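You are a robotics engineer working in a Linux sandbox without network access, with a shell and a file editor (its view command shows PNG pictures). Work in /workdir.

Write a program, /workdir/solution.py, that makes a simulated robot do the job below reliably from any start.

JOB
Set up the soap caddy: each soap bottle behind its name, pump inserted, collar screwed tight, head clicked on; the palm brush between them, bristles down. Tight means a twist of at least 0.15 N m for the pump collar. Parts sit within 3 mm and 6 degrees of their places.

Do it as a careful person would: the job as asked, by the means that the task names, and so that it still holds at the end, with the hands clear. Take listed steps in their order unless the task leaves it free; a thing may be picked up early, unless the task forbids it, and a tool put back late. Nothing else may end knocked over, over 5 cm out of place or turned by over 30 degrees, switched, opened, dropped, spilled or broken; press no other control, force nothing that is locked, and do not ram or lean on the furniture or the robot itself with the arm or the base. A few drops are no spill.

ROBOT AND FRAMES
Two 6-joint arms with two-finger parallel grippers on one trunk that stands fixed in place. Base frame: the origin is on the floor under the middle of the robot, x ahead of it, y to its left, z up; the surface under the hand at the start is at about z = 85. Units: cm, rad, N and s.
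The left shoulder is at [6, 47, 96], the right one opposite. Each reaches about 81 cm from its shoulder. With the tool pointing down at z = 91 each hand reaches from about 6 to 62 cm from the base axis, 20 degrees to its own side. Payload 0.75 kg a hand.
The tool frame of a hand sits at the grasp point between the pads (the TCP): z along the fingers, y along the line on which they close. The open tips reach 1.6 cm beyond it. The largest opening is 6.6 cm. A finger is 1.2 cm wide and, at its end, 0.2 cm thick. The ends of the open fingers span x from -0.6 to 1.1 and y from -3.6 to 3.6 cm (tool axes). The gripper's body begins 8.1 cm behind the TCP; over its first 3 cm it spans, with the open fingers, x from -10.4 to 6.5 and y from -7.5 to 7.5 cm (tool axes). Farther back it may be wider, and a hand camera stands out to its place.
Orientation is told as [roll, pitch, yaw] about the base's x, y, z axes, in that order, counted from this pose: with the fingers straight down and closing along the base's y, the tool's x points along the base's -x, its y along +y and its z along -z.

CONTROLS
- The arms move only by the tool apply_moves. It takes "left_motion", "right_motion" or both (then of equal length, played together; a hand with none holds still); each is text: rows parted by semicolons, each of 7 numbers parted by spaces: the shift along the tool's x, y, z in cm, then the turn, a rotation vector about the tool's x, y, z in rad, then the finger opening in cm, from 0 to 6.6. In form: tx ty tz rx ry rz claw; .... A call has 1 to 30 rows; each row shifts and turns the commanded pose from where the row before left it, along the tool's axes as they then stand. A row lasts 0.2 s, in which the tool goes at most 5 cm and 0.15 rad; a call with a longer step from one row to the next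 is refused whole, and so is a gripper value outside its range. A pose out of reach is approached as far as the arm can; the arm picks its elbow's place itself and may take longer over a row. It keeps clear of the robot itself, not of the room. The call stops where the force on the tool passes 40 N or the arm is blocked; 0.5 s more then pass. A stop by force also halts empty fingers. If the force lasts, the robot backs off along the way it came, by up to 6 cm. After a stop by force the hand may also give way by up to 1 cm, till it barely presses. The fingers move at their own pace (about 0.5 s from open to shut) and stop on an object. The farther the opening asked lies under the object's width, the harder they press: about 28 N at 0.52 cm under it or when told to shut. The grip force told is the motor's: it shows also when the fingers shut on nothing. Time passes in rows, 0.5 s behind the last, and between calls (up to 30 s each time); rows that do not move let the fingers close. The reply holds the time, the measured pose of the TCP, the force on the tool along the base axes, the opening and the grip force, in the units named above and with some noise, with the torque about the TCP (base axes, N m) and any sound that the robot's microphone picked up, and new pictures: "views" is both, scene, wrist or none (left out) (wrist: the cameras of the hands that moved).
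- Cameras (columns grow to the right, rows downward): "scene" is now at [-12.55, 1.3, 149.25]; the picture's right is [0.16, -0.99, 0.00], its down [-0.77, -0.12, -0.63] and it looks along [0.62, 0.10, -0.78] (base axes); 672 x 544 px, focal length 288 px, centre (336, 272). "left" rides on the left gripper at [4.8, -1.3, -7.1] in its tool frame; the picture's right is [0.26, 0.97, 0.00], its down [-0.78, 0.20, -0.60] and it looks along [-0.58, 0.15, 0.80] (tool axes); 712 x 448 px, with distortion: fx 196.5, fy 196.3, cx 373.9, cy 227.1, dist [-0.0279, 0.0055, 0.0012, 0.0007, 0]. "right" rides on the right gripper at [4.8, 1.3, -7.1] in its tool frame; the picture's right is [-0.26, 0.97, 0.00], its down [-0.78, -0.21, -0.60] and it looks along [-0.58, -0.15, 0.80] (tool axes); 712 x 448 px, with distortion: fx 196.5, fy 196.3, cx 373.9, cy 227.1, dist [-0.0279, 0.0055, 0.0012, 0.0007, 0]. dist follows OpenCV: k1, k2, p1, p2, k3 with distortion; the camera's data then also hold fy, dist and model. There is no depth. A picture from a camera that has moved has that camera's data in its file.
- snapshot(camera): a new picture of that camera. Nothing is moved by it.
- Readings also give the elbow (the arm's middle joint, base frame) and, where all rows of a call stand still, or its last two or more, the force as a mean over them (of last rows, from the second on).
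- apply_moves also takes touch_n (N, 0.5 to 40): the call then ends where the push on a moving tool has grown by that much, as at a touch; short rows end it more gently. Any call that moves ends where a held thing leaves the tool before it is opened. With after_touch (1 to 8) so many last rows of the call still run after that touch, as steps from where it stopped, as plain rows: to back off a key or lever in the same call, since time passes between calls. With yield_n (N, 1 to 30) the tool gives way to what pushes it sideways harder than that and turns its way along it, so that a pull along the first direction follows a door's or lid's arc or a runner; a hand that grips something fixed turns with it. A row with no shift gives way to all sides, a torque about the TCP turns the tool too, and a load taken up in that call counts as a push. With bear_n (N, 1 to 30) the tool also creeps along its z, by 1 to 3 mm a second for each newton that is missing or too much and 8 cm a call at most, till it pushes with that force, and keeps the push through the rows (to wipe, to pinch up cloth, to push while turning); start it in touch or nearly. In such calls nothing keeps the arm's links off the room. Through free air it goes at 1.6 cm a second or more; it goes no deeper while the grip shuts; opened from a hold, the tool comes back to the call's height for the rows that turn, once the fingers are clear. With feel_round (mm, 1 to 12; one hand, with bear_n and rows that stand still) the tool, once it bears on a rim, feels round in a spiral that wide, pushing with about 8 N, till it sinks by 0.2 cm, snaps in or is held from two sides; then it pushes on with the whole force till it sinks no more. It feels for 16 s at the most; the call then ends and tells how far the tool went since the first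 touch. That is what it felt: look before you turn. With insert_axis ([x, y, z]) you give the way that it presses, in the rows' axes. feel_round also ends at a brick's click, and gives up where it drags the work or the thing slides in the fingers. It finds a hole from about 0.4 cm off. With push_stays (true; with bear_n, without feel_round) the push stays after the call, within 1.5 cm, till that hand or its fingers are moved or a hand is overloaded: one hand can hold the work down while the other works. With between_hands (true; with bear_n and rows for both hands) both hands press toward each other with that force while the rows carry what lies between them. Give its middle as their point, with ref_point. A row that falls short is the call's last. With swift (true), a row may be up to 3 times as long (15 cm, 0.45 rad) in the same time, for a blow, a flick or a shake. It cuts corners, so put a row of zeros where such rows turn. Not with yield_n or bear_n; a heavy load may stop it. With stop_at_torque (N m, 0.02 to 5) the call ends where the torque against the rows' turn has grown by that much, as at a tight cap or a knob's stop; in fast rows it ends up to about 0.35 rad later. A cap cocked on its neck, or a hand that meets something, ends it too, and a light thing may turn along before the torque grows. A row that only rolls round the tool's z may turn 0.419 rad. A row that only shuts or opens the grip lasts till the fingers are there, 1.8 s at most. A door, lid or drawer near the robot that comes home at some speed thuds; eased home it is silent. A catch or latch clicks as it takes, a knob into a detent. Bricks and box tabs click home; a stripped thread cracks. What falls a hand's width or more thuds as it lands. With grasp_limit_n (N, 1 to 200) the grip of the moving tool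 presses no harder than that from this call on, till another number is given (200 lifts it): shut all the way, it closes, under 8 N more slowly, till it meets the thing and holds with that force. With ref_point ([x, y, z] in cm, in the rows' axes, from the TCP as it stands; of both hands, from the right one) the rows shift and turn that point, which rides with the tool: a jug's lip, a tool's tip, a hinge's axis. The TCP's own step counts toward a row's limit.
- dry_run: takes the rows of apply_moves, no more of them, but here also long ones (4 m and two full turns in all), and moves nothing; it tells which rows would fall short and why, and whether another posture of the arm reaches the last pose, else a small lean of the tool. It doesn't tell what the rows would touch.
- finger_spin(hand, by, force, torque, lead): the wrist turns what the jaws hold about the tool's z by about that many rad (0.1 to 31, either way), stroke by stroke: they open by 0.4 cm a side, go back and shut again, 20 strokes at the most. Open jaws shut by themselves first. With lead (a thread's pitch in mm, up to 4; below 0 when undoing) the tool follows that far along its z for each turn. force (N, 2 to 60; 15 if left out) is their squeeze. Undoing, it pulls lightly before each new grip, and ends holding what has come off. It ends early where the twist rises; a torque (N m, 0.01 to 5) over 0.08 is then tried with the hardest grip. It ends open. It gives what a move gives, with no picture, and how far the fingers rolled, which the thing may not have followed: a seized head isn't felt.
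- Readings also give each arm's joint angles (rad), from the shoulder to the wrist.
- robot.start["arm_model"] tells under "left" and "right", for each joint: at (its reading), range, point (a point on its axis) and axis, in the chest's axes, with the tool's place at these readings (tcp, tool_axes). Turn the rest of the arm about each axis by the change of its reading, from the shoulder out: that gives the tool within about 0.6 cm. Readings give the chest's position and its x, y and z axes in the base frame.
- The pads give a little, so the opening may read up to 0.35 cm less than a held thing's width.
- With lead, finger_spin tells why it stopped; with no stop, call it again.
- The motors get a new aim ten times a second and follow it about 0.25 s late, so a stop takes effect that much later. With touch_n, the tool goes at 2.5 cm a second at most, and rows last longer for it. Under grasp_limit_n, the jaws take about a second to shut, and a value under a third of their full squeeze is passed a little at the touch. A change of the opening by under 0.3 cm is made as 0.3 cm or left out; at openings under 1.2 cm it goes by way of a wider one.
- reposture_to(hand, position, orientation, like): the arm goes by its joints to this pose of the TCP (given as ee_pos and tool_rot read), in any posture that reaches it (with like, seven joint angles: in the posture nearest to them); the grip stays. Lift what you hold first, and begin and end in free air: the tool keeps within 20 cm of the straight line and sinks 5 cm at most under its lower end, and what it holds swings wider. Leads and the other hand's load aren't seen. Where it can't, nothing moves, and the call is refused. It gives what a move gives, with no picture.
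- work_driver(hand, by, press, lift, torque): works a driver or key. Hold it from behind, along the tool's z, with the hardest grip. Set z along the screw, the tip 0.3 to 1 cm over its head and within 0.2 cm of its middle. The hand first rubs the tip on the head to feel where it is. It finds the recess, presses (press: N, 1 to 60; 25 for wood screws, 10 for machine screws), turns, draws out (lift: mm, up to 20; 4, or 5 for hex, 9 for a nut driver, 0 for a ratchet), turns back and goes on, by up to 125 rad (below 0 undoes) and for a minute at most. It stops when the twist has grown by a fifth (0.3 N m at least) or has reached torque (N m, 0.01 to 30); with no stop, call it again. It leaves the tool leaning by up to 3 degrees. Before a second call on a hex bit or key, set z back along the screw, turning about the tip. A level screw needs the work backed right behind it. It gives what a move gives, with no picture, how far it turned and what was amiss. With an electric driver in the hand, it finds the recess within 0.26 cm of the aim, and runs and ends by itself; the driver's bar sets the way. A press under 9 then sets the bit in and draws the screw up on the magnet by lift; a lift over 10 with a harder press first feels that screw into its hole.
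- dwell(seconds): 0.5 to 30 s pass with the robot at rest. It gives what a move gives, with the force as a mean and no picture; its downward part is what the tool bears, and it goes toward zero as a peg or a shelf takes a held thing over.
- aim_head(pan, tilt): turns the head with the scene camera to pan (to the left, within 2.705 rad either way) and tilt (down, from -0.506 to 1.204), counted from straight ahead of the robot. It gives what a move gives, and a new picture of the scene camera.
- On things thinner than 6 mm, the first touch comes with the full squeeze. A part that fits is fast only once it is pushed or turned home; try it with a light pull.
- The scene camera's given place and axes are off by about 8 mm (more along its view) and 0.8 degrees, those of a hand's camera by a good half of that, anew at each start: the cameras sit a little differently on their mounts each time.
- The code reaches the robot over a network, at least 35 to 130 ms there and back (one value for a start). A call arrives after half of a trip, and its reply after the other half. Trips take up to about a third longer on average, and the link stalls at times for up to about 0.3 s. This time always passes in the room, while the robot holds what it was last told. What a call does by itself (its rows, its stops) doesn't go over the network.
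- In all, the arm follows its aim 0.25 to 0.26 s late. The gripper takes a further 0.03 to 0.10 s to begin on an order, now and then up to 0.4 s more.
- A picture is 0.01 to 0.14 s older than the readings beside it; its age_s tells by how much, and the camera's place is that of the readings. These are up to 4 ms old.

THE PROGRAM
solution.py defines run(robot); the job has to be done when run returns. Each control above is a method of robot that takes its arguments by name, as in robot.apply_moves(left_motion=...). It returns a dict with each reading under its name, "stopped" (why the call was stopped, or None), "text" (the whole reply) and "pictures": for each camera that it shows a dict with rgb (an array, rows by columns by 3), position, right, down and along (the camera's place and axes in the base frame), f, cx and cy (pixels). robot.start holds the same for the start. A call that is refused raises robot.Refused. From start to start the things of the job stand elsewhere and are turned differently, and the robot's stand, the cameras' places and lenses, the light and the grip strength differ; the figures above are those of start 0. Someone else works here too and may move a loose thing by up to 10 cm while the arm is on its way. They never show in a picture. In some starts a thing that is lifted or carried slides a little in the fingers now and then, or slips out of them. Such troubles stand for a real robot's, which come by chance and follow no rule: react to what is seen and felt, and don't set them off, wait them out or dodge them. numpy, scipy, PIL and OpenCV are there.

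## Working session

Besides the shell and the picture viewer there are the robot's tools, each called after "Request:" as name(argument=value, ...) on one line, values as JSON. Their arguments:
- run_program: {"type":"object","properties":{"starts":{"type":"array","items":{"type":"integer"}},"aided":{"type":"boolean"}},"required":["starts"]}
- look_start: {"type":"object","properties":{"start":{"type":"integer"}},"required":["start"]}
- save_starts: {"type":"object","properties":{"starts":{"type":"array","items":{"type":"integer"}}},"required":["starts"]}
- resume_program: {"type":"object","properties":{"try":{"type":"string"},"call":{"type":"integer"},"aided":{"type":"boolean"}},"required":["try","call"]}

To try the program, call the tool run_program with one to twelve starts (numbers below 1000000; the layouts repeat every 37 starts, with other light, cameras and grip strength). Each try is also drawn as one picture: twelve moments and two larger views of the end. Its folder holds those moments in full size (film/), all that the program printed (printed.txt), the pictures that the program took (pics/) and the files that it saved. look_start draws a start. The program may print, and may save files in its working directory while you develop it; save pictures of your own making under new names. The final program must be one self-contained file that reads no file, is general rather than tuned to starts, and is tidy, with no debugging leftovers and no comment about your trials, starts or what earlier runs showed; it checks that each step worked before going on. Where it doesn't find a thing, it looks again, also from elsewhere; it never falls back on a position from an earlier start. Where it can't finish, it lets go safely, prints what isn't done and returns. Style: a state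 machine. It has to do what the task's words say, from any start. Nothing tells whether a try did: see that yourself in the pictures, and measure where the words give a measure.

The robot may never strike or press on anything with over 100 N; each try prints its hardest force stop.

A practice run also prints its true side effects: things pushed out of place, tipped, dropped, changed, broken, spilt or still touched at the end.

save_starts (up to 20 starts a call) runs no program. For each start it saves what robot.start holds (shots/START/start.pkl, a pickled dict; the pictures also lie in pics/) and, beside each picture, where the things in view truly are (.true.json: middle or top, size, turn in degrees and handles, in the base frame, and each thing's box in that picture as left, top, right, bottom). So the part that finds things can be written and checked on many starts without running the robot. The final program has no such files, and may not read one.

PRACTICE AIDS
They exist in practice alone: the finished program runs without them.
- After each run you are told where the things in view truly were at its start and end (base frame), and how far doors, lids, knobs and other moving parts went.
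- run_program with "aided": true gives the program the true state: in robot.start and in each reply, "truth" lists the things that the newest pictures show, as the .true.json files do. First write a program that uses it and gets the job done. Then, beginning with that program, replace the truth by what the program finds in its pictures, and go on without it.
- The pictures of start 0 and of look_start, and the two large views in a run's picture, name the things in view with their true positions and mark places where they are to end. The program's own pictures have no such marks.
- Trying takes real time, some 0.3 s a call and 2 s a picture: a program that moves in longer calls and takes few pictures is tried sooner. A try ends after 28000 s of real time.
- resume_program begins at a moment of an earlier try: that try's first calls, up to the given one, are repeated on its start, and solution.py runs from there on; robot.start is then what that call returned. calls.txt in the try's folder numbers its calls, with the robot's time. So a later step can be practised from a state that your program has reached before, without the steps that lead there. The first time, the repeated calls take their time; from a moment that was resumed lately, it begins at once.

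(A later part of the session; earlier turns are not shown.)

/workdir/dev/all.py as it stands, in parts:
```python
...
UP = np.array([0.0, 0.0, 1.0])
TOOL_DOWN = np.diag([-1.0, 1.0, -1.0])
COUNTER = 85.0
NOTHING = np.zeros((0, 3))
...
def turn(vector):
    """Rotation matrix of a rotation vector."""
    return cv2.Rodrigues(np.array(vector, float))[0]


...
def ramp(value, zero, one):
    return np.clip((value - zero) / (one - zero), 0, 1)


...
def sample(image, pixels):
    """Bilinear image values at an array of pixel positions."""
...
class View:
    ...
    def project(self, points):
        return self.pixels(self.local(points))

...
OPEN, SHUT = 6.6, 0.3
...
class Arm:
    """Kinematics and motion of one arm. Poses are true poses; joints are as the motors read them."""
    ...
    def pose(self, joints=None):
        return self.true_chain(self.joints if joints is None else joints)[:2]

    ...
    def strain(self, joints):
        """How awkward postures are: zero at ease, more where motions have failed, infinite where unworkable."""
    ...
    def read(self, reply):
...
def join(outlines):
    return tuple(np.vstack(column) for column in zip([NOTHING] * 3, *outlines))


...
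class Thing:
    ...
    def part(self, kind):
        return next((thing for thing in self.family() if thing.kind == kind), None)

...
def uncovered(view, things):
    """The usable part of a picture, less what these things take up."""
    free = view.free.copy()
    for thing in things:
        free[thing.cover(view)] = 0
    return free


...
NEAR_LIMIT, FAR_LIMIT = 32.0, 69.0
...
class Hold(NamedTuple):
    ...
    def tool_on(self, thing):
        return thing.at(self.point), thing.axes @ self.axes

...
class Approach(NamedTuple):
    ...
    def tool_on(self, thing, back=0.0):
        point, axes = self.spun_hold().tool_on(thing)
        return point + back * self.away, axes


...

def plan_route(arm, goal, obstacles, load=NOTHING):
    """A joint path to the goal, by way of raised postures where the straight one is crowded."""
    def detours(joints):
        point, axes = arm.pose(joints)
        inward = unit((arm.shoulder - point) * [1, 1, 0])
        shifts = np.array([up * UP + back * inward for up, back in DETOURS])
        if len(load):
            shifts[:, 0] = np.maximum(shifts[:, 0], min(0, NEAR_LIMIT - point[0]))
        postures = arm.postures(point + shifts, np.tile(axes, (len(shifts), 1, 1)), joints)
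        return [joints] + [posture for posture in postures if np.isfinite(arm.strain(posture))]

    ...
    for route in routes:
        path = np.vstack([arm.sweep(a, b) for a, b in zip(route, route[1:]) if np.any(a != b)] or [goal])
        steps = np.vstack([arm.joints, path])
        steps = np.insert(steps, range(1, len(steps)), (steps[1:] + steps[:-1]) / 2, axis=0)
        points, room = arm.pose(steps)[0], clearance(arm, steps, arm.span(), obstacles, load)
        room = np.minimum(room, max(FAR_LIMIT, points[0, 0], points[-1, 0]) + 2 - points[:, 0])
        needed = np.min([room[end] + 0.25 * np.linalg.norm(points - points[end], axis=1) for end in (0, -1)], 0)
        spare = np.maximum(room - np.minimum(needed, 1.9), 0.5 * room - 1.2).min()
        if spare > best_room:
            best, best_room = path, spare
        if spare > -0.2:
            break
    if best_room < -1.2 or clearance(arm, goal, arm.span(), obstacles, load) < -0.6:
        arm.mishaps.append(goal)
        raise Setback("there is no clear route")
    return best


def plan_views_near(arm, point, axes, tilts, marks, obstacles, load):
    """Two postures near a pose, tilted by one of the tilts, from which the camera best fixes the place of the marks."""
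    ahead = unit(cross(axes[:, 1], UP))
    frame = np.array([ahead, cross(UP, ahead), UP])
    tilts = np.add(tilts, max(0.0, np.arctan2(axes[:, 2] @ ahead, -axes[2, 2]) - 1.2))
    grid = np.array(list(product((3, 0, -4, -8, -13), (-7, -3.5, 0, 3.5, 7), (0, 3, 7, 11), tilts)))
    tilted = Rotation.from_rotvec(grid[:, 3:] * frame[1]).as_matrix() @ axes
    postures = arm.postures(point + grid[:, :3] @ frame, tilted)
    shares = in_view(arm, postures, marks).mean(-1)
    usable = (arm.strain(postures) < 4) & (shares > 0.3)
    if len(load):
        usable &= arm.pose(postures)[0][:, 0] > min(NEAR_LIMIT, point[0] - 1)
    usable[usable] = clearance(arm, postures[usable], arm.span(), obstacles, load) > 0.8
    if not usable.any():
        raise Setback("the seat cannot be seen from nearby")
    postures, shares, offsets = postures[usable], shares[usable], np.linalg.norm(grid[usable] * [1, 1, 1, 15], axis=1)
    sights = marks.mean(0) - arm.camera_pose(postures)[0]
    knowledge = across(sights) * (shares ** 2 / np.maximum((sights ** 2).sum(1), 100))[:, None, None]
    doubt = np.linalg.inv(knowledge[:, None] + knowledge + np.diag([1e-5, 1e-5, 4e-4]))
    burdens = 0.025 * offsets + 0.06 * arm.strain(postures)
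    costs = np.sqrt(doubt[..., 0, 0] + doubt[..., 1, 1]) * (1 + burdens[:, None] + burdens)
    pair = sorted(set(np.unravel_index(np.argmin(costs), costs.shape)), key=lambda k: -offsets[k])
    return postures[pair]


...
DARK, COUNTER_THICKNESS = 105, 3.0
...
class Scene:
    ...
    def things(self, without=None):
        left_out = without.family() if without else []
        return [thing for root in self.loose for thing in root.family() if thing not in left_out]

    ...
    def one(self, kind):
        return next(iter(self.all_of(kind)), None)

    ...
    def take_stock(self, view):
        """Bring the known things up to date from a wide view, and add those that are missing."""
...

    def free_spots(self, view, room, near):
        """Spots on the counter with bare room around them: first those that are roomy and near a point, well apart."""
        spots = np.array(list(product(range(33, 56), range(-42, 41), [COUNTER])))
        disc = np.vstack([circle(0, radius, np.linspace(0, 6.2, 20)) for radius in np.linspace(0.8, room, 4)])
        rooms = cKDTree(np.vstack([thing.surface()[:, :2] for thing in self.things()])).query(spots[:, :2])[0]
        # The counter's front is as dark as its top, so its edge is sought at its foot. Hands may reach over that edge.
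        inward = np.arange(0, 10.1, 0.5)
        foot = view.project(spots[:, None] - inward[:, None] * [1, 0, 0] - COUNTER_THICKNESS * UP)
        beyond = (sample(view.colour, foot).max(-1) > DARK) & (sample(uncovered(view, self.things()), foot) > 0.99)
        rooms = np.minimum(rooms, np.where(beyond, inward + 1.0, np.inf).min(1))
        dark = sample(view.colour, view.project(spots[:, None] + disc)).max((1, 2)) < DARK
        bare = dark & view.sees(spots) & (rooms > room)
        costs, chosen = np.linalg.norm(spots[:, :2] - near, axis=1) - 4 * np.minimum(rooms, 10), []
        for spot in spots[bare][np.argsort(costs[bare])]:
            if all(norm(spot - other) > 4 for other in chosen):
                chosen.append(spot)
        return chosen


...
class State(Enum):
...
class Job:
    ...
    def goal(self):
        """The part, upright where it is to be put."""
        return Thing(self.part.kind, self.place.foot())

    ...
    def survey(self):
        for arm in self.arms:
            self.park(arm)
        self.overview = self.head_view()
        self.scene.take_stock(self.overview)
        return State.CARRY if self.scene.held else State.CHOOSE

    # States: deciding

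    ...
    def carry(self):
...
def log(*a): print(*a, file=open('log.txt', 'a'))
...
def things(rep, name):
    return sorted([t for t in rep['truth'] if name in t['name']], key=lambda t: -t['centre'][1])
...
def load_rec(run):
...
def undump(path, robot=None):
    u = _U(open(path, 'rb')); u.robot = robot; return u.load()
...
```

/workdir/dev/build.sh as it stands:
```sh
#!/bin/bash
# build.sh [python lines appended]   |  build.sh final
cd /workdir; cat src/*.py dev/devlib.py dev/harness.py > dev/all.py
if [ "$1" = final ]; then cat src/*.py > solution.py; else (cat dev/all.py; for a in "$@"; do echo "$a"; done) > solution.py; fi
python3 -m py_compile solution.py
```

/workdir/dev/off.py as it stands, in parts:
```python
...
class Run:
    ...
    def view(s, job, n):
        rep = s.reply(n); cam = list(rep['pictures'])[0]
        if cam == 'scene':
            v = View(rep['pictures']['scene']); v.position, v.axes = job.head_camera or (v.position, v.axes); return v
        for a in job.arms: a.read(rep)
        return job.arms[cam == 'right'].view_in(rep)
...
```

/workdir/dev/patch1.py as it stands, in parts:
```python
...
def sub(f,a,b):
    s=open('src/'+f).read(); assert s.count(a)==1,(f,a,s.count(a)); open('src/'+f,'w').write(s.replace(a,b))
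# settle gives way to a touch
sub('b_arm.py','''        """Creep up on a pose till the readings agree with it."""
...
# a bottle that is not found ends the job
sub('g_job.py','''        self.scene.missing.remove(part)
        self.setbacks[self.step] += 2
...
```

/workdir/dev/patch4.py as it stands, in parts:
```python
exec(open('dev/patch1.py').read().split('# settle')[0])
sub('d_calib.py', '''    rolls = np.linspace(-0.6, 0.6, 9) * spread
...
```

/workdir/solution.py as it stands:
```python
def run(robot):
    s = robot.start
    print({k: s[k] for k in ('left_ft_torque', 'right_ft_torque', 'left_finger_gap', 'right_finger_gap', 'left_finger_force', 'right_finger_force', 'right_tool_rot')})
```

```bash
cd /workdir && bash dev/build.sh && bash dev/build.sh final && cat > dev/n3.py <<'EOF'
exec(open('/workdir/dev/all.py').read())
import glob, re
def rows_of(t): return np.array([[float(x) for x in r.split()] for r in t.split(';')])
tot = np.zeros(8); edges = [-99, -2, 0, 2, 4, 6, 8, 10, 99]
for d in sorted(glob.glob('runs/05[47]_start*')):
    rec = load_rec(d); shift = None
    for n, name, kw, rep in rec:
        for t in rep.get('truth') or []:
            if t['name'] == 'scrubbing brush' and shift is None: shift = t['centre'][0] - 60.7
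    states = [(int(m.group(1)), m.group(2), m.group(3)) for m in re.finditer(r'^\[(\d+)\] (\w+) (.*?) t=', open(d + '/log.txt').read(), re.M)]
    last = rec[0][3]; xs = []; worst = {}
    for n, name, kw, rep in rec[1:]:
        st = [s for s in states if s[0] < n][-1]
        if name == 'apply_moves' and st[1] in ('CARRY', 'SEAT', 'GAUGE'):
            for side in ('left', 'right'):
                if side + '_motion' in kw and last[side + '_finger_gap'] > 0.3:
                    rows = rows_of(kw[side + '_motion'])
                    if rows[0, 6] > 0: continue
                    p = np.array(last[side + '_ee_pos']); A = Rotation.from_euler('xyz', last[side + '_tool_rot']).as_matrix() @ TOOL_DOWN
                    for r in rows:
                        p = p + A @ r[:3]; A = A @ turn(r[3:6]); xs.append(p[0] - shift - 27.5); worst[st[2]] = min(worst.get(st[2], 99), xs[-1])
        if 'left_ee_pos' in rep: last = rep
    h = np.histogram(xs, edges)[0]; tot += h
    print(d[5:], round(shift), h, np.round(sorted(worst.values()), 0))
print(edges, tot / tot.sum())
EOF
python3 dev/n3.py; grep -n "NEAR_LIMIT" src/*.py; grep -n "COUNTER_THICKNESS\|DARK" src/*.py
```

```text
054_start1025 5 [  0   0   5   4  33  36  39 719] [ 1.  5.  5.  5.  6.  8.  9. 10. 16.]
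054_start1046 0 [  0   0   0   0   0   5   7 541] [ 6.  7.  7.  9.  9. 11. 11. 11. 16.]
054_start1047 0 [  0   0   0   0   6  13  16 500] [ 5.  6.  6.  7.  8.  8.  9. 10. 16.]
054_start1050 10 [  0   0   7  68   3   8  18 641] [ 1.  3.  6.  9.  9.  9. 12. 12. 15.]
054_start1054 10 [  0   2  20  68  23  41  27 547] [-2.  1.  1.  3.  3.  4.  7.  8. 14.]
054_start1057 5 [  0   0   0   0   4   7  24 569] [ 5.  6.  6.  7.  8. 10. 10. 13. 14.]
054_start1058 0 [  0   0   0   0   4  12  12 670] [ 5.  5.  6.  7.  7.  9. 10. 11. 13.]
054_start18 10 [ 21  10  11  69  30  36  33 532] [-4. -1.  3.  3.  4.  5.  7.  8. 12.]
057_start1071 0 [  0   0   0   1  13 100  27 525] [ 4.  5.  6.  7.  9. 10. 11. 15. 18.]
057_start1078 5 [  3   6   6   7   7   8  11 562] [-3.  4.  7.  7.  8.  9. 11. 14. 17.]
057_start35 0 [  0   0   0   7  19  73  42 596] [ 3.  4.  4.  5.  8. 11. 12. 14. 18.]
057_start5 5 [  0   0   3   3   4   7   9 590] [ 2.  5.  7.  8.  9. 11. 14. 14. 17.]
[-99, -2, 0, 2, 4, 6, 8, 10, 99] [0.003 0.002 0.006 0.028 0.018 0.043 0.033 0.866]
src/e_plan.py:7:NEAR_LIMIT, FAR_LIMIT = 32.0, 69.0
src/e_plan.py:209:            shifts[:, 0] = np.maximum(shifts[:, 0], min(0, NEAR_LIMIT - point[0]))
src/e_plan.py:245:        usable &= arm.pose(postures)[0][:, 0] > min(NEAR_LIMIT, point[0] - 1)
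src/f_scene.py:29:DARK, COUNTER_THICKNESS = 105, 3.0
src/f_scene.py:245:        foot = view.project(spots[:, None] - inward[:, None] * [1, 0, 0] - COUNTER_THICKNESS * UP)
src/f_scene.py:246:        beyond = (sample(view.colour, foot).max(-1) > DARK) & (sample(uncovered(view, self.things()), foot) > 0.99)
src/f_scene.py:248:        dark = sample(view.colour, view.project(spots[:, None] + disc)).max((1, 2)) < DARK
```

```bash
cd /workdir && grep -n "^class Arm" -A32 src/b_arm.py | cut -d- -f2- | head -50; ls runs | sed 's/_start.*//' | uniq -c | tail -14 | tr '\n' ' '; ls -d runs/04[5-9]*/job_*CHOOSE* runs/05*/job_*CHOOSE* 2>/dev/null | cut -d/ -f2 | cut -d_ -f1 | uniq -c
```

```text
28:class Arm:
    """Kinematics and motion of one arm. Poses are true poses; joints are as the motors read them."""

    def __init__(self, robot, name):
        self.robot, self.name = robot, name
        model = robot.start["arm_model"][name]
        shoulder, elbow, wrist = np.array(model["point"])[[1, 3, 5]]
        self.shoulder = shoulder + robot.start["chest position"]
        self.side, self.sense = np.sign(shoulder[1]), np.sign(model["axis"][0][2])
        self.upper, self.fore, self.hand = norm(elbow - shoulder), norm(wrist - elbow), norm(model["tcp"] - wrist)
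        self.bend = np.arctan2(cross(UP, elbow - shoulder) @ model["axis"][1], (elbow - shoulder)[2]) - model["at"][1]
        self.limits = np.array(model["range"])[MOVING_JOINTS]
        point, axes = self.chain(np.array(model["at"])[MOVING_JOINTS])[:2]
        camera = View(robot.start["pictures"][name])
        self.given_mount = (camera.position - point) @ axes, axes.T @ camera.axes
        # Joint offsets, shift of the arm's foot, shift of the camera on the hand, and its turn about the TCP.
        self.errors = np.zeros(15)
        self.opening, self.partner, self.heard, self.mishaps, self.whites = OPEN, None, "", [], []
        self.read(robot.start)
        self.forget_command()
        self.view_in(robot.start)

    # Kinematics, for one set of joint angles or for arrays of them

    def chain(self, joints):
        """The TCP's pose and the joints' pivots and axes for exact joint angles."""
        waist, shoulder, elbow, twist, pitch, roll = np.moveaxis(joints, -1, 0)
        base = about_z(self.sense * waist)
        forearm = base @ about_y(shoulder + elbow) @ about_z(self.sense * twist)
        tool = forearm @ about_y(pitch) @ about_z(self.sense * roll)
        elbow_at = self.shoulder + self.upper * (base @ about_y(shoulder + self.bend))[..., 2]
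        wrist_at = elbow_at + self.fore * forearm[..., 2]
        pivots = np.broadcast_arrays(self.shoulder, self.shoulder, elbow_at, wrist_at, wrist_at, wrist_at)
      1 045       8 046       1 047      12 048       1 049      12 050      12 051       1 052       2 053       8 054      12 055      12 056       4 057       1 058     104 046
      9 049
     22 053
    108 054
     57 057
```

```bash
cd /workdir && python3 - <<'EOF'
exec(open('dev/patch1.py').read().split('# settle')[0])
sub('b_arm.py', '''        self.opening, self.partner, self.heard, self.mishaps, self.whites = OPEN, None, "", [], []
''', '''        self.opening, self.partner, self.heard, self.mishaps, self.whites = OPEN, None, "", [], []
        self.counter_edge = 0.0
''')
sub('e_plan.py', '''NEAR_LIMIT, FAR_LIMIT = 32.0, 69.0
''', '''NEAR_LIMIT, FAR_LIMIT, EDGE_MARGIN = 32.0, 69.0, 9.0
''')
sub('e_plan.py', '''def plan_route(arm, goal, obstacles, load=NOTHING):
''', '''def overhang(arm, points, needed):
    """From 0 to 1: how much nearer to the counter's edge than is safe, or than is needed, points of a way lie."""
    return ramp(points[..., 0] - min(arm.counter_edge + EDGE_MARGIN, needed), -0.5, -4.0)


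def plan_route(arm, goal, obstacles, load=NOTHING):
''')
sub('e_plan.py', '''        if spare > best_room:
''', '''        if len(load):
            spare = min(spare, -0.5 * overhang(arm, points, points[[0, -1], 0].min()).max())
        if spare > best_room:
''')
sub('e_plan.py', '''    burdens = 0.025 * offsets + 0.06 * arm.strain(postures)
''', '''    burdens = 0.025 * offsets + 0.06 * arm.strain(postures)
    if len(load):
        burdens += 0.3 * overhang(arm, arm.pose(postures)[0], point[0])
''')
sub('f_scene.py', '''    def free_spots(self, view, room, near):
''', '''    def counter_edge(self, view):
        """How far ahead the counter begins. Its front is as dark as its top, so that edge is sought at its foot."""
        xs, ys = np.meshgrid(np.arange(20, 42, 0.5), np.arange(-10, 31, 2))
        foot = view.project(np.dstack(np.broadcast_arrays(xs, ys, COUNTER - COUNTER_THICKNESS)))
        beyond = (sample(view.colour, foot).max(-1) > DARK) & (sample(uncovered(view, self.things()), foot) > 0.99)
        return float(np.median((xs * beyond).max(1)))

    def free_spots(self, view, room, near):
''')
EOF
bash dev/build.sh && cat > dev/n4.py <<'EOF'
exec(open('/workdir/dev/all.py').read())
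import glob
class Refused(Exception): pass
for d in sorted(glob.glob('runs/046_start*') + glob.glob('runs/05[347]_start*')):
    fs = sorted(glob.glob(d + '/job_*.CHOOSE.pkl'), key=lambda f: int(f.split('job_')[1].split('.')[0])); out = []
    for f in fs[::4]:
        try: job, _ = undump(f)
        except Exception as e: out.append(str(e)[:20]); continue
        out.append(job.scene.counter_edge(job.overview))
    sc = job.scene.one('scrubber')
    print(d[5:], sc and round(sc.foot[0] - 60.7), out)
EOF
python3 dev/n4.py
```

```text
046_start11 0 [26.0, 26.0, 26.0]
046_start13 3 [31.0, 31.0, 31.0]
046_start14 10 [36.0, 36.0, 36.0, 36.0]
046_start16 4 [30.5, 30.5, 30.5, 30.5]
046_start18 9 [36.0, 36.0, 36.0, 36.0]
046_start21 4 [31.0, 31.0, 31.0]
046_start32 -1 [25.5, 25.5, 25.5]
046_start34 -1 [25.5, 25.5, 25.5]
053_start1050 10 [36.5, 36.5, 36.5]
053_start1054 9 [36.0, 36.0, 36.0]
054_start1025 5 [31.0, 31.0, 31.0, 31.0]
054_start1046 0 [26.0, 26.0, 26.0]
054_start1047 0 [26.0, 26.0, 26.0]
054_start1050 8 [36.5, 36.5, 36.5, 36.5]
054_start1054 9 [36.0, 36.0, 36.0, 36.0]
054_start1057 4 [30.5, 30.5, 30.5, 30.5]
054_start1058 -2 [26.0, 26.0, 26.0, 26.0]
054_start18 9 [36.0, 36.0, 36.0, 36.0]
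057_start1071 0 [26.5, 26.5, 26.5, 26.5, 26.5]
057_start1078 4 [31.0, 31.0, 31.0]
057_start35 0 [26.5, 26.5, 26.5, 26.5]
057_start5 3 [30.0, 30.0, 30.0, 30.0]
```

```bash
cd /workdir && python3 - <<'EOF'
exec(open('dev/patch1.py').read().split('# settle')[0])
sub('f_scene.py', '''        # The counter's front is as dark as its top, so its edge is sought at its foot. Hands may reach over that edge.
        inward = np.arange(0, 10.1, 0.5)
        foot = view.project(spots[:, None] - inward[:, None] * [1, 0, 0] - COUNTER_THICKNESS * UP)
        beyond = (sample(view.colour, foot).max(-1) > DARK) & (sample(uncovered(view, self.things()), foot) > 0.99)
        rooms = np.minimum(rooms, np.where(beyond, inward + 1.0, np.inf).min(1))
''', '''        rooms = np.minimum(rooms, spots[:, 0] - self.counter_edge(view) + 1.0)
''')
sub('g_job.py', '''        self.scene.take_stock(self.overview)
        return State.CARRY''', '''        self.scene.take_stock(self.overview)
        for arm in self.arms:
            arm.counter_edge = self.scene.counter_edge(self.overview)
        return State.CARRY''')
EOF
bash dev/build.sh && cat > dev/n5.py <<'EOF'
exec(open('/workdir/dev/all.py').read())
import glob
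class Refused(Exception): pass
class Stop(BaseException): pass
# plan the first loaded route of each carry with and without the edge
for d in ['runs/057_start1071', 'runs/054_start18', 'runs/054_start1054', 'runs/057_start1078', 'runs/054_start1046']:
    fs = sorted(glob.glob(d + '/job_*.CARRY.pkl'), key=lambda f: int(f.split('job_')[1].split('.')[0])); line = ''
    for f in fs:
        res = []
        for use in (0, 1):
            job, _ = undump(f); edge = job.scene.counter_edge(job.overview)
            for a in job.arms: a.counter_edge = edge * use
            def travel(self, path): res.append(self.pose(path)[0]); raise Stop
            Arm.travel = travel; t = time.process_time()
            try: job.carry()
            except Stop: pass
            except Setback as e: print(e)
        if len(res) == 2:
            line += ' | %s ' % job.part.kind[:4] + '>'.join('%.0f,%.0f' % (p[:, 0].min() - edge, p[:, 2].max()) for p in res) + ' %.1fs' % (time.process_time() - t)
    print(d[5:], line)
EOF
python3 dev/n5.py
```

```text
057_start1071  | dish 9,110>9,110 0.2s | inse 21,112>21,112 0.1s | coll 7,104>7,104 0.1s | dish 5,108>8,111 0.2s | hand 12,111>12,111 0.2s | inse 16,114>16,114 0.1s | coll 13,111>13,111 0.1s | head 11,106>11,106 0.1s | head 8,105>8,105 0.0s | brus 6,106>9,122 0.4s
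054_start18  | dish 7,104>7,104 0.1s | inse 13,112>13,112 0.1s | coll 0,110>4,106 0.1s | dish 4,101>4,101 0.1s | hand 9,111>9,111 0.2s | inse 12,116>12,116 0.0s | coll 7,111>7,111 0.1s | head 10,105>10,105 0.0s | head 4,111>9,111 0.1s | brus -4,106>-4,106 0.8s
054_start1054  | dish 8,104>8,104 0.1s | inse 16,112>16,112 0.1s | coll 3,109>3,109 0.1s | dish 5,100>5,100 0.1s | hand 9,111>9,111 0.2s | inse 13,116>13,116 0.0s | coll 1,111>7,118 0.3s | head 10,105>10,105 0.0s | head 5,111>9,111 0.1s | brus 2,113>7,113 0.3s
057_start1078  | hand 19,101>19,101 0.1s | inse 15,117>15,117 0.1s | coll 10,105>10,105 0.1s | dish 8,111>8,111 0.1s | inse 16,113>16,113 0.0s | coll 5,111>5,111 0.1s | head 13,106>13,106 0.1s | head 11,111>11,111 0.1s | brus -0,103>4,113 0.7s
054_start1046  | dish 9,99>9,99 0.0s | inse 16,112>16,112 0.0s | coll 11,105>11,105 0.0s | hand 9,118>9,118 0.3s | inse 18,111>18,111 0.0s | coll 13,111>13,111 0.2s | head 10,105>10,105 0.0s | head 8,111>8,111 0.1s | brus 13,119>13,119 0.5s
```

```bash
cd /workdir && python3 - <<'EOF'
exec(open('dev/patch1.py').read().split('# settle')[0])
sub('e_plan.py', '''            spare = min(spare, -0.5 * overhang(arm, points, points[[0, -1], 0].min()).max())
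''', '''            # A load is kept over the counter, and low, as far as there is room for that.
            heights = ramp(points[:, 2] - points[[0, -1], 2].max(), 5.0, 18.0)
            spare = min(spare, -0.5 * np.maximum(overhang(arm, points, points[[0, -1], 0].min()), heights).max())
''')
EOF
bash dev/build.sh && python3 dev/n5.py
```

```text
057_start1071  | dish 6,108>9,109 0.5s | inse 21,112>21,112 0.1s | coll 7,104>7,104 0.1s | dish 5,108>8,111 0.3s | hand 12,111>12,111 0.3s | inse 16,114>16,114 0.0s | coll 13,111>13,111 0.1s | head 11,106>11,106 0.1s | head 8,105>8,105 0.0s | brus 6,106>6,106 0.4s
054_start18  | dish 7,104>7,104 0.1s | inse 13,112>13,112 0.1s | coll 0,110>4,106 0.1s | dish 4,101>4,101 0.1s | hand 10,108>10,108 0.3s | inse 12,116>12,116 0.0s | coll 7,111>7,111 0.1s | head 10,105>10,105 0.0s | head 4,111>9,111 0.1s | brus -4,106>-4,106 0.8s
054_start1054  | dish 8,104>8,104 0.2s | inse 16,112>16,112 0.1s | coll 3,109>3,109 0.1s | dish 5,100>5,100 0.1s | hand 10,108>10,108 0.3s | inse 13,116>13,116 0.0s | coll 1,111>7,118 0.3s | head 10,105>10,105 0.0s | head 5,111>9,111 0.1s | brus 7,113>7,113 0.6s
057_start1078  | hand 19,101>19,101 0.1s | inse 15,117>15,117 0.1s | coll 10,105>10,105 0.1s | dish 8,111>8,111 0.3s | inse 16,113>16,113 0.0s | coll 5,111>5,111 0.1s | head 13,106>13,106 0.1s | head 11,111>11,111 0.1s | brus -0,103>4,113 0.6s
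054_start1046  | dish 9,99>9,99 0.0s | inse 16,112>16,112 0.0s | coll 11,105>11,105 0.0s | hand 9,118>9,118 0.3s | inse 18,111>18,111 0.0s | coll 13,111>13,111 0.2s | head 10,105>10,105 0.0s | head 8,111>8,111 0.1s | brus 13,119>13,119 0.6s
```

```bash
cd /workdir && python3 - <<'EOF'
exec(open('dev/patch1.py').read().split('# settle')[0])
sub('e_plan.py', '''            heights = ramp(points[:, 2] - points[[0, -1], 2].max(), 5.0, 18.0)
            spare = min(spare, -0.5 * np.maximum(overhang(arm, points, points[[0, -1], 0].min()), heights).max())
''', '''            height = ramp(points[:, 2].max() - points[[0, -1], 2].max(), 5.0, 18.0)
            spare = min(spare, -0.7 * overhang(arm, points, points[[0, -1], 0].min()).max(), -0.45 * height)
''')
sub('e_plan.py', "needed), -0.5, -4.0)", "needed), -0.5, -7.0)")
sub('e_plan.py', "burdens += 0.3 * overhang", "burdens += 0.5 * overhang")
EOF
bash dev/build.sh && python3 dev/n5.py; sed -n 200,236p src/e_plan.py
```

```text
057_start1071  | dish 6,108>9,109 0.5s | inse 21,112>21,112 0.1s | coll 7,104>7,104 0.1s | dish 5,108>5,108 0.4s | hand 12,111>12,111 0.3s | inse 16,114>16,114 0.1s | coll 13,111>13,111 0.1s | head 11,106>11,106 0.1s | head 8,105>8,105 0.0s | brus 6,106>6,106 0.4s
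054_start18  | dish 7,104>7,104 0.1s | inse 13,112>13,112 0.1s | coll 0,110>4,106 0.1s | dish 4,101>4,101 0.1s | hand 10,108>10,108 0.3s | inse 12,116>12,116 0.0s | coll 7,111>7,111 0.1s | head 10,105>10,105 0.0s | head 4,111>9,111 0.1s | brus -4,106>-4,106 0.8s
054_start1054  | dish 8,104>8,104 0.1s | inse 16,112>16,112 0.1s | coll 3,109>3,109 0.1s | dish 5,100>5,100 0.1s | hand 10,108>10,108 0.2s | inse 13,116>13,116 0.0s | coll 1,111>7,118 0.3s | head 10,105>10,105 0.0s | head 5,111>9,111 0.1s | brus 7,113>7,113 0.6s
057_start1078  | hand 19,101>19,101 0.1s | inse 15,117>15,117 0.1s | coll 10,105>10,105 0.1s | dish 8,111>8,111 0.3s | inse 16,113>16,113 0.0s | coll 5,111>5,111 0.1s | head 13,106>13,106 0.1s | head 11,111>11,111 0.1s | brus -0,103>3,107 0.7s
054_start1046  | dish 9,99>9,99 0.1s | inse 16,112>16,112 0.1s | coll 11,105>11,105 0.1s | hand 9,118>9,118 0.3s | inse 18,111>18,111 0.0s | coll 13,111>13,111 0.2s | head 10,105>10,105 0.0s | head 8,111>8,111 0.1s | brus 13,119>13,119 0.6s


def overhang(arm, points, needed):
    """From 0 to 1: how much nearer to the counter's edge than is safe, or than is needed, points of a way lie."""
    return ramp(points[..., 0] - min(arm.counter_edge + EDGE_MARGIN, needed), -0.5, -7.0)


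def plan_route(arm, goal, obstacles, load=NOTHING):
    """A joint path to the goal, by way of raised postures where the straight one is crowded."""
    def detours(joints):
        point, axes = arm.pose(joints)
        inward = unit((arm.shoulder - point) * [1, 1, 0])
        shifts = np.array([up * UP + back * inward for up, back in DETOURS])
        if len(load):
            shifts[:, 0] = np.maximum(shifts[:, 0], min(0, NEAR_LIMIT - point[0]))
        postures = arm.postures(point + shifts, np.tile(axes, (len(shifts), 1, 1)), joints)
        return [joints] + [posture for posture in postures if np.isfinite(arm.strain(posture))]

    routes = [np.array([arm.joints, *stops, goal]) for stops in product(detours(arm.joints), detours(goal))]
    routes.sort(key=lambda route: np.linalg.norm(np.diff(arm.pose(route)[0], axis=0), axis=1).sum())
    best, best_room = None, -np.inf
    for route in routes:
        path = np.vstack([arm.sweep(a, b) for a, b in zip(route, route[1:]) if np.any(a != b)] or [goal])
        steps = np.vstack([arm.joints, path])
        steps = np.insert(steps, range(1, len(steps)), (steps[1:] + steps[:-1]) / 2, axis=0)
        points, room = arm.pose(steps)[0], clearance(arm, steps, arm.span(), obstacles, load)
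        room = np.minimum(room, max(FAR_LIMIT, points[0, 0], points[-1, 0]) + 2 - points[:, 0])
        needed = np.min([room[end] + 0.25 * np.linalg.norm(points - points[end], axis=1) for end in (0, -1)], 0)
        spare = np.maximum(room - np.minimum(needed, 1.9), 0.5 * room - 1.2).min()
        if len(load):
            # A load is kept over the counter, and low, as far as there is room for that.
            height = ramp(points[:, 2].max() - points[[0, -1], 2].max(), 5.0, 18.0)
            spare = min(spare, -0.7 * overhang(arm, points, points[[0, -1], 0].min()).max(), -0.45 * height)
        if spare > best_room:
            best, best_room = path, spare
        if spare > -0.2:
            break
```

```bash
cd /workdir && cat > dev/n6.py <<'EOF'
exec(open('/workdir/dev/all.py').read())
import glob
class Refused(Exception): pass
class Stop(BaseException): pass
for d in ('runs/054_start18', 'runs/057_start1071'):
    f = sorted(glob.glob(d + '/job_*.CARRY.pkl'), key=lambda f: int(f.split('job_')[1].split('.')[0]))[-1]
    job, _ = undump(f); edge = job.scene.counter_edge(job.overview)
    for a in job.arms: a.counter_edge = edge
    def travel(self, path): print(self.name, edge, self.pose()[0], self.pose(path)[0].round(0).tolist()); raise Stop
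    Arm.travel = travel
    try: job.carry()
    except Stop: pass
    print(job.way.tool_on(job.goal()))
EOF
python3 dev/n6.py
```

```text
left 36.0 [ 42.858 -12.538  94.049] [[43.0, -13.0, 96.0], [42.0, -14.0, 98.0], [42.0, -15.0, 99.0], [41.0, -16.0, 101.0], [40.0, -16.0, 102.0], [39.0, -17.0, 103.0], [38.0, -17.0, 103.0], [37.0, -17.0, 102.0], [36.0, -18.0, 100.0], [35.0, -18.0, 99.0], [34.0, -18.0, 98.0], [32.0, -18.0, 97.0], [32.0, -17.0, 96.0], [32.0, -17.0, 96.0], [32.0, -16.0, 96.0], [32.0, -15.0, 95.0], [32.0, -14.0, 95.0], [32.0, -13.0, 95.0], [33.0, -12.0, 95.0], [33.0, -10.0, 94.0], [34.0, -9.0, 94.0], [35.0, -8.0, 95.0], [36.0, -6.0, 95.0], [37.0, -5.0, 96.0], [38.0, -4.0, 96.0], [39.0, -2.0, 97.0], [40.0, -1.0, 98.0], [41.0, 1.0, 99.0], [42.0, 2.0, 101.0], [43.0, 3.0, 103.0], [44.0, 5.0, 104.0], [45.0, 6.0, 106.0], [45.0, 6.0, 103.0], [45.0, 6.0, 100.0], [45.0, 6.0, 96.0]]
(array([52.548, 12.726, 92.243]), array([[-0.318, -0.005,  0.948],
       [-0.001,  1.   ,  0.005],
       [-0.948,  0.001, -0.318]]))
left 27.0 [36.438 -1.564 94.55 ] [[35.0, 0.0, 97.0], [34.0, 2.0, 99.0], [33.0, 4.0, 101.0], [34.0, 4.0, 102.0], [36.0, 4.0, 104.0], [36.0, 4.0, 103.0], [36.0, 5.0, 101.0], [35.0, 6.0, 100.0], [35.0, 7.0, 98.0], [35.0, 8.0, 97.0], [36.0, 9.0, 98.0], [37.0, 10.0, 98.0], [38.0, 11.0, 99.0], [39.0, 12.0, 100.0], [40.0, 14.0, 102.0], [40.0, 15.0, 103.0], [41.0, 17.0, 104.0], [41.0, 19.0, 106.0], [43.0, 17.0, 104.0], [45.0, 16.0, 102.0], [47.0, 14.0, 100.0]]
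(array([46.699, 14.301, 92.31 ]), array([[-0.311,  0.175,  0.934],
       [ 0.06 ,  0.984, -0.165],
       [-0.948,  0.005, -0.317]]))
```

```bash
cd /workdir && bash dev/build.sh final && python3 dev/lint.py 2>&1 | tail -3; cp solution.py dev/final_v5.py; rm -rf dev/src_v5; cp -r src dev/src_v5; md5sum solution.py; python3 dev/mem.py runs/054_start1050 60 | tail -7
```

```text
unused local pivot gauge
unused local arm put_down
long [] lines 2383
e63334227ca8814724e070e369c61d71  solution.py
44 SURVEY (246, 246) 0.6 s
44 CHOOSE (246, 246) 0.0 s
44 PLAN (247, 247) 0.1 s
55 PICK (247, 247) 0.9 s
59 CARRY (247, 247) 0.5 s
diverged 60
60 SEAT (247, 247) 0.0 s
```

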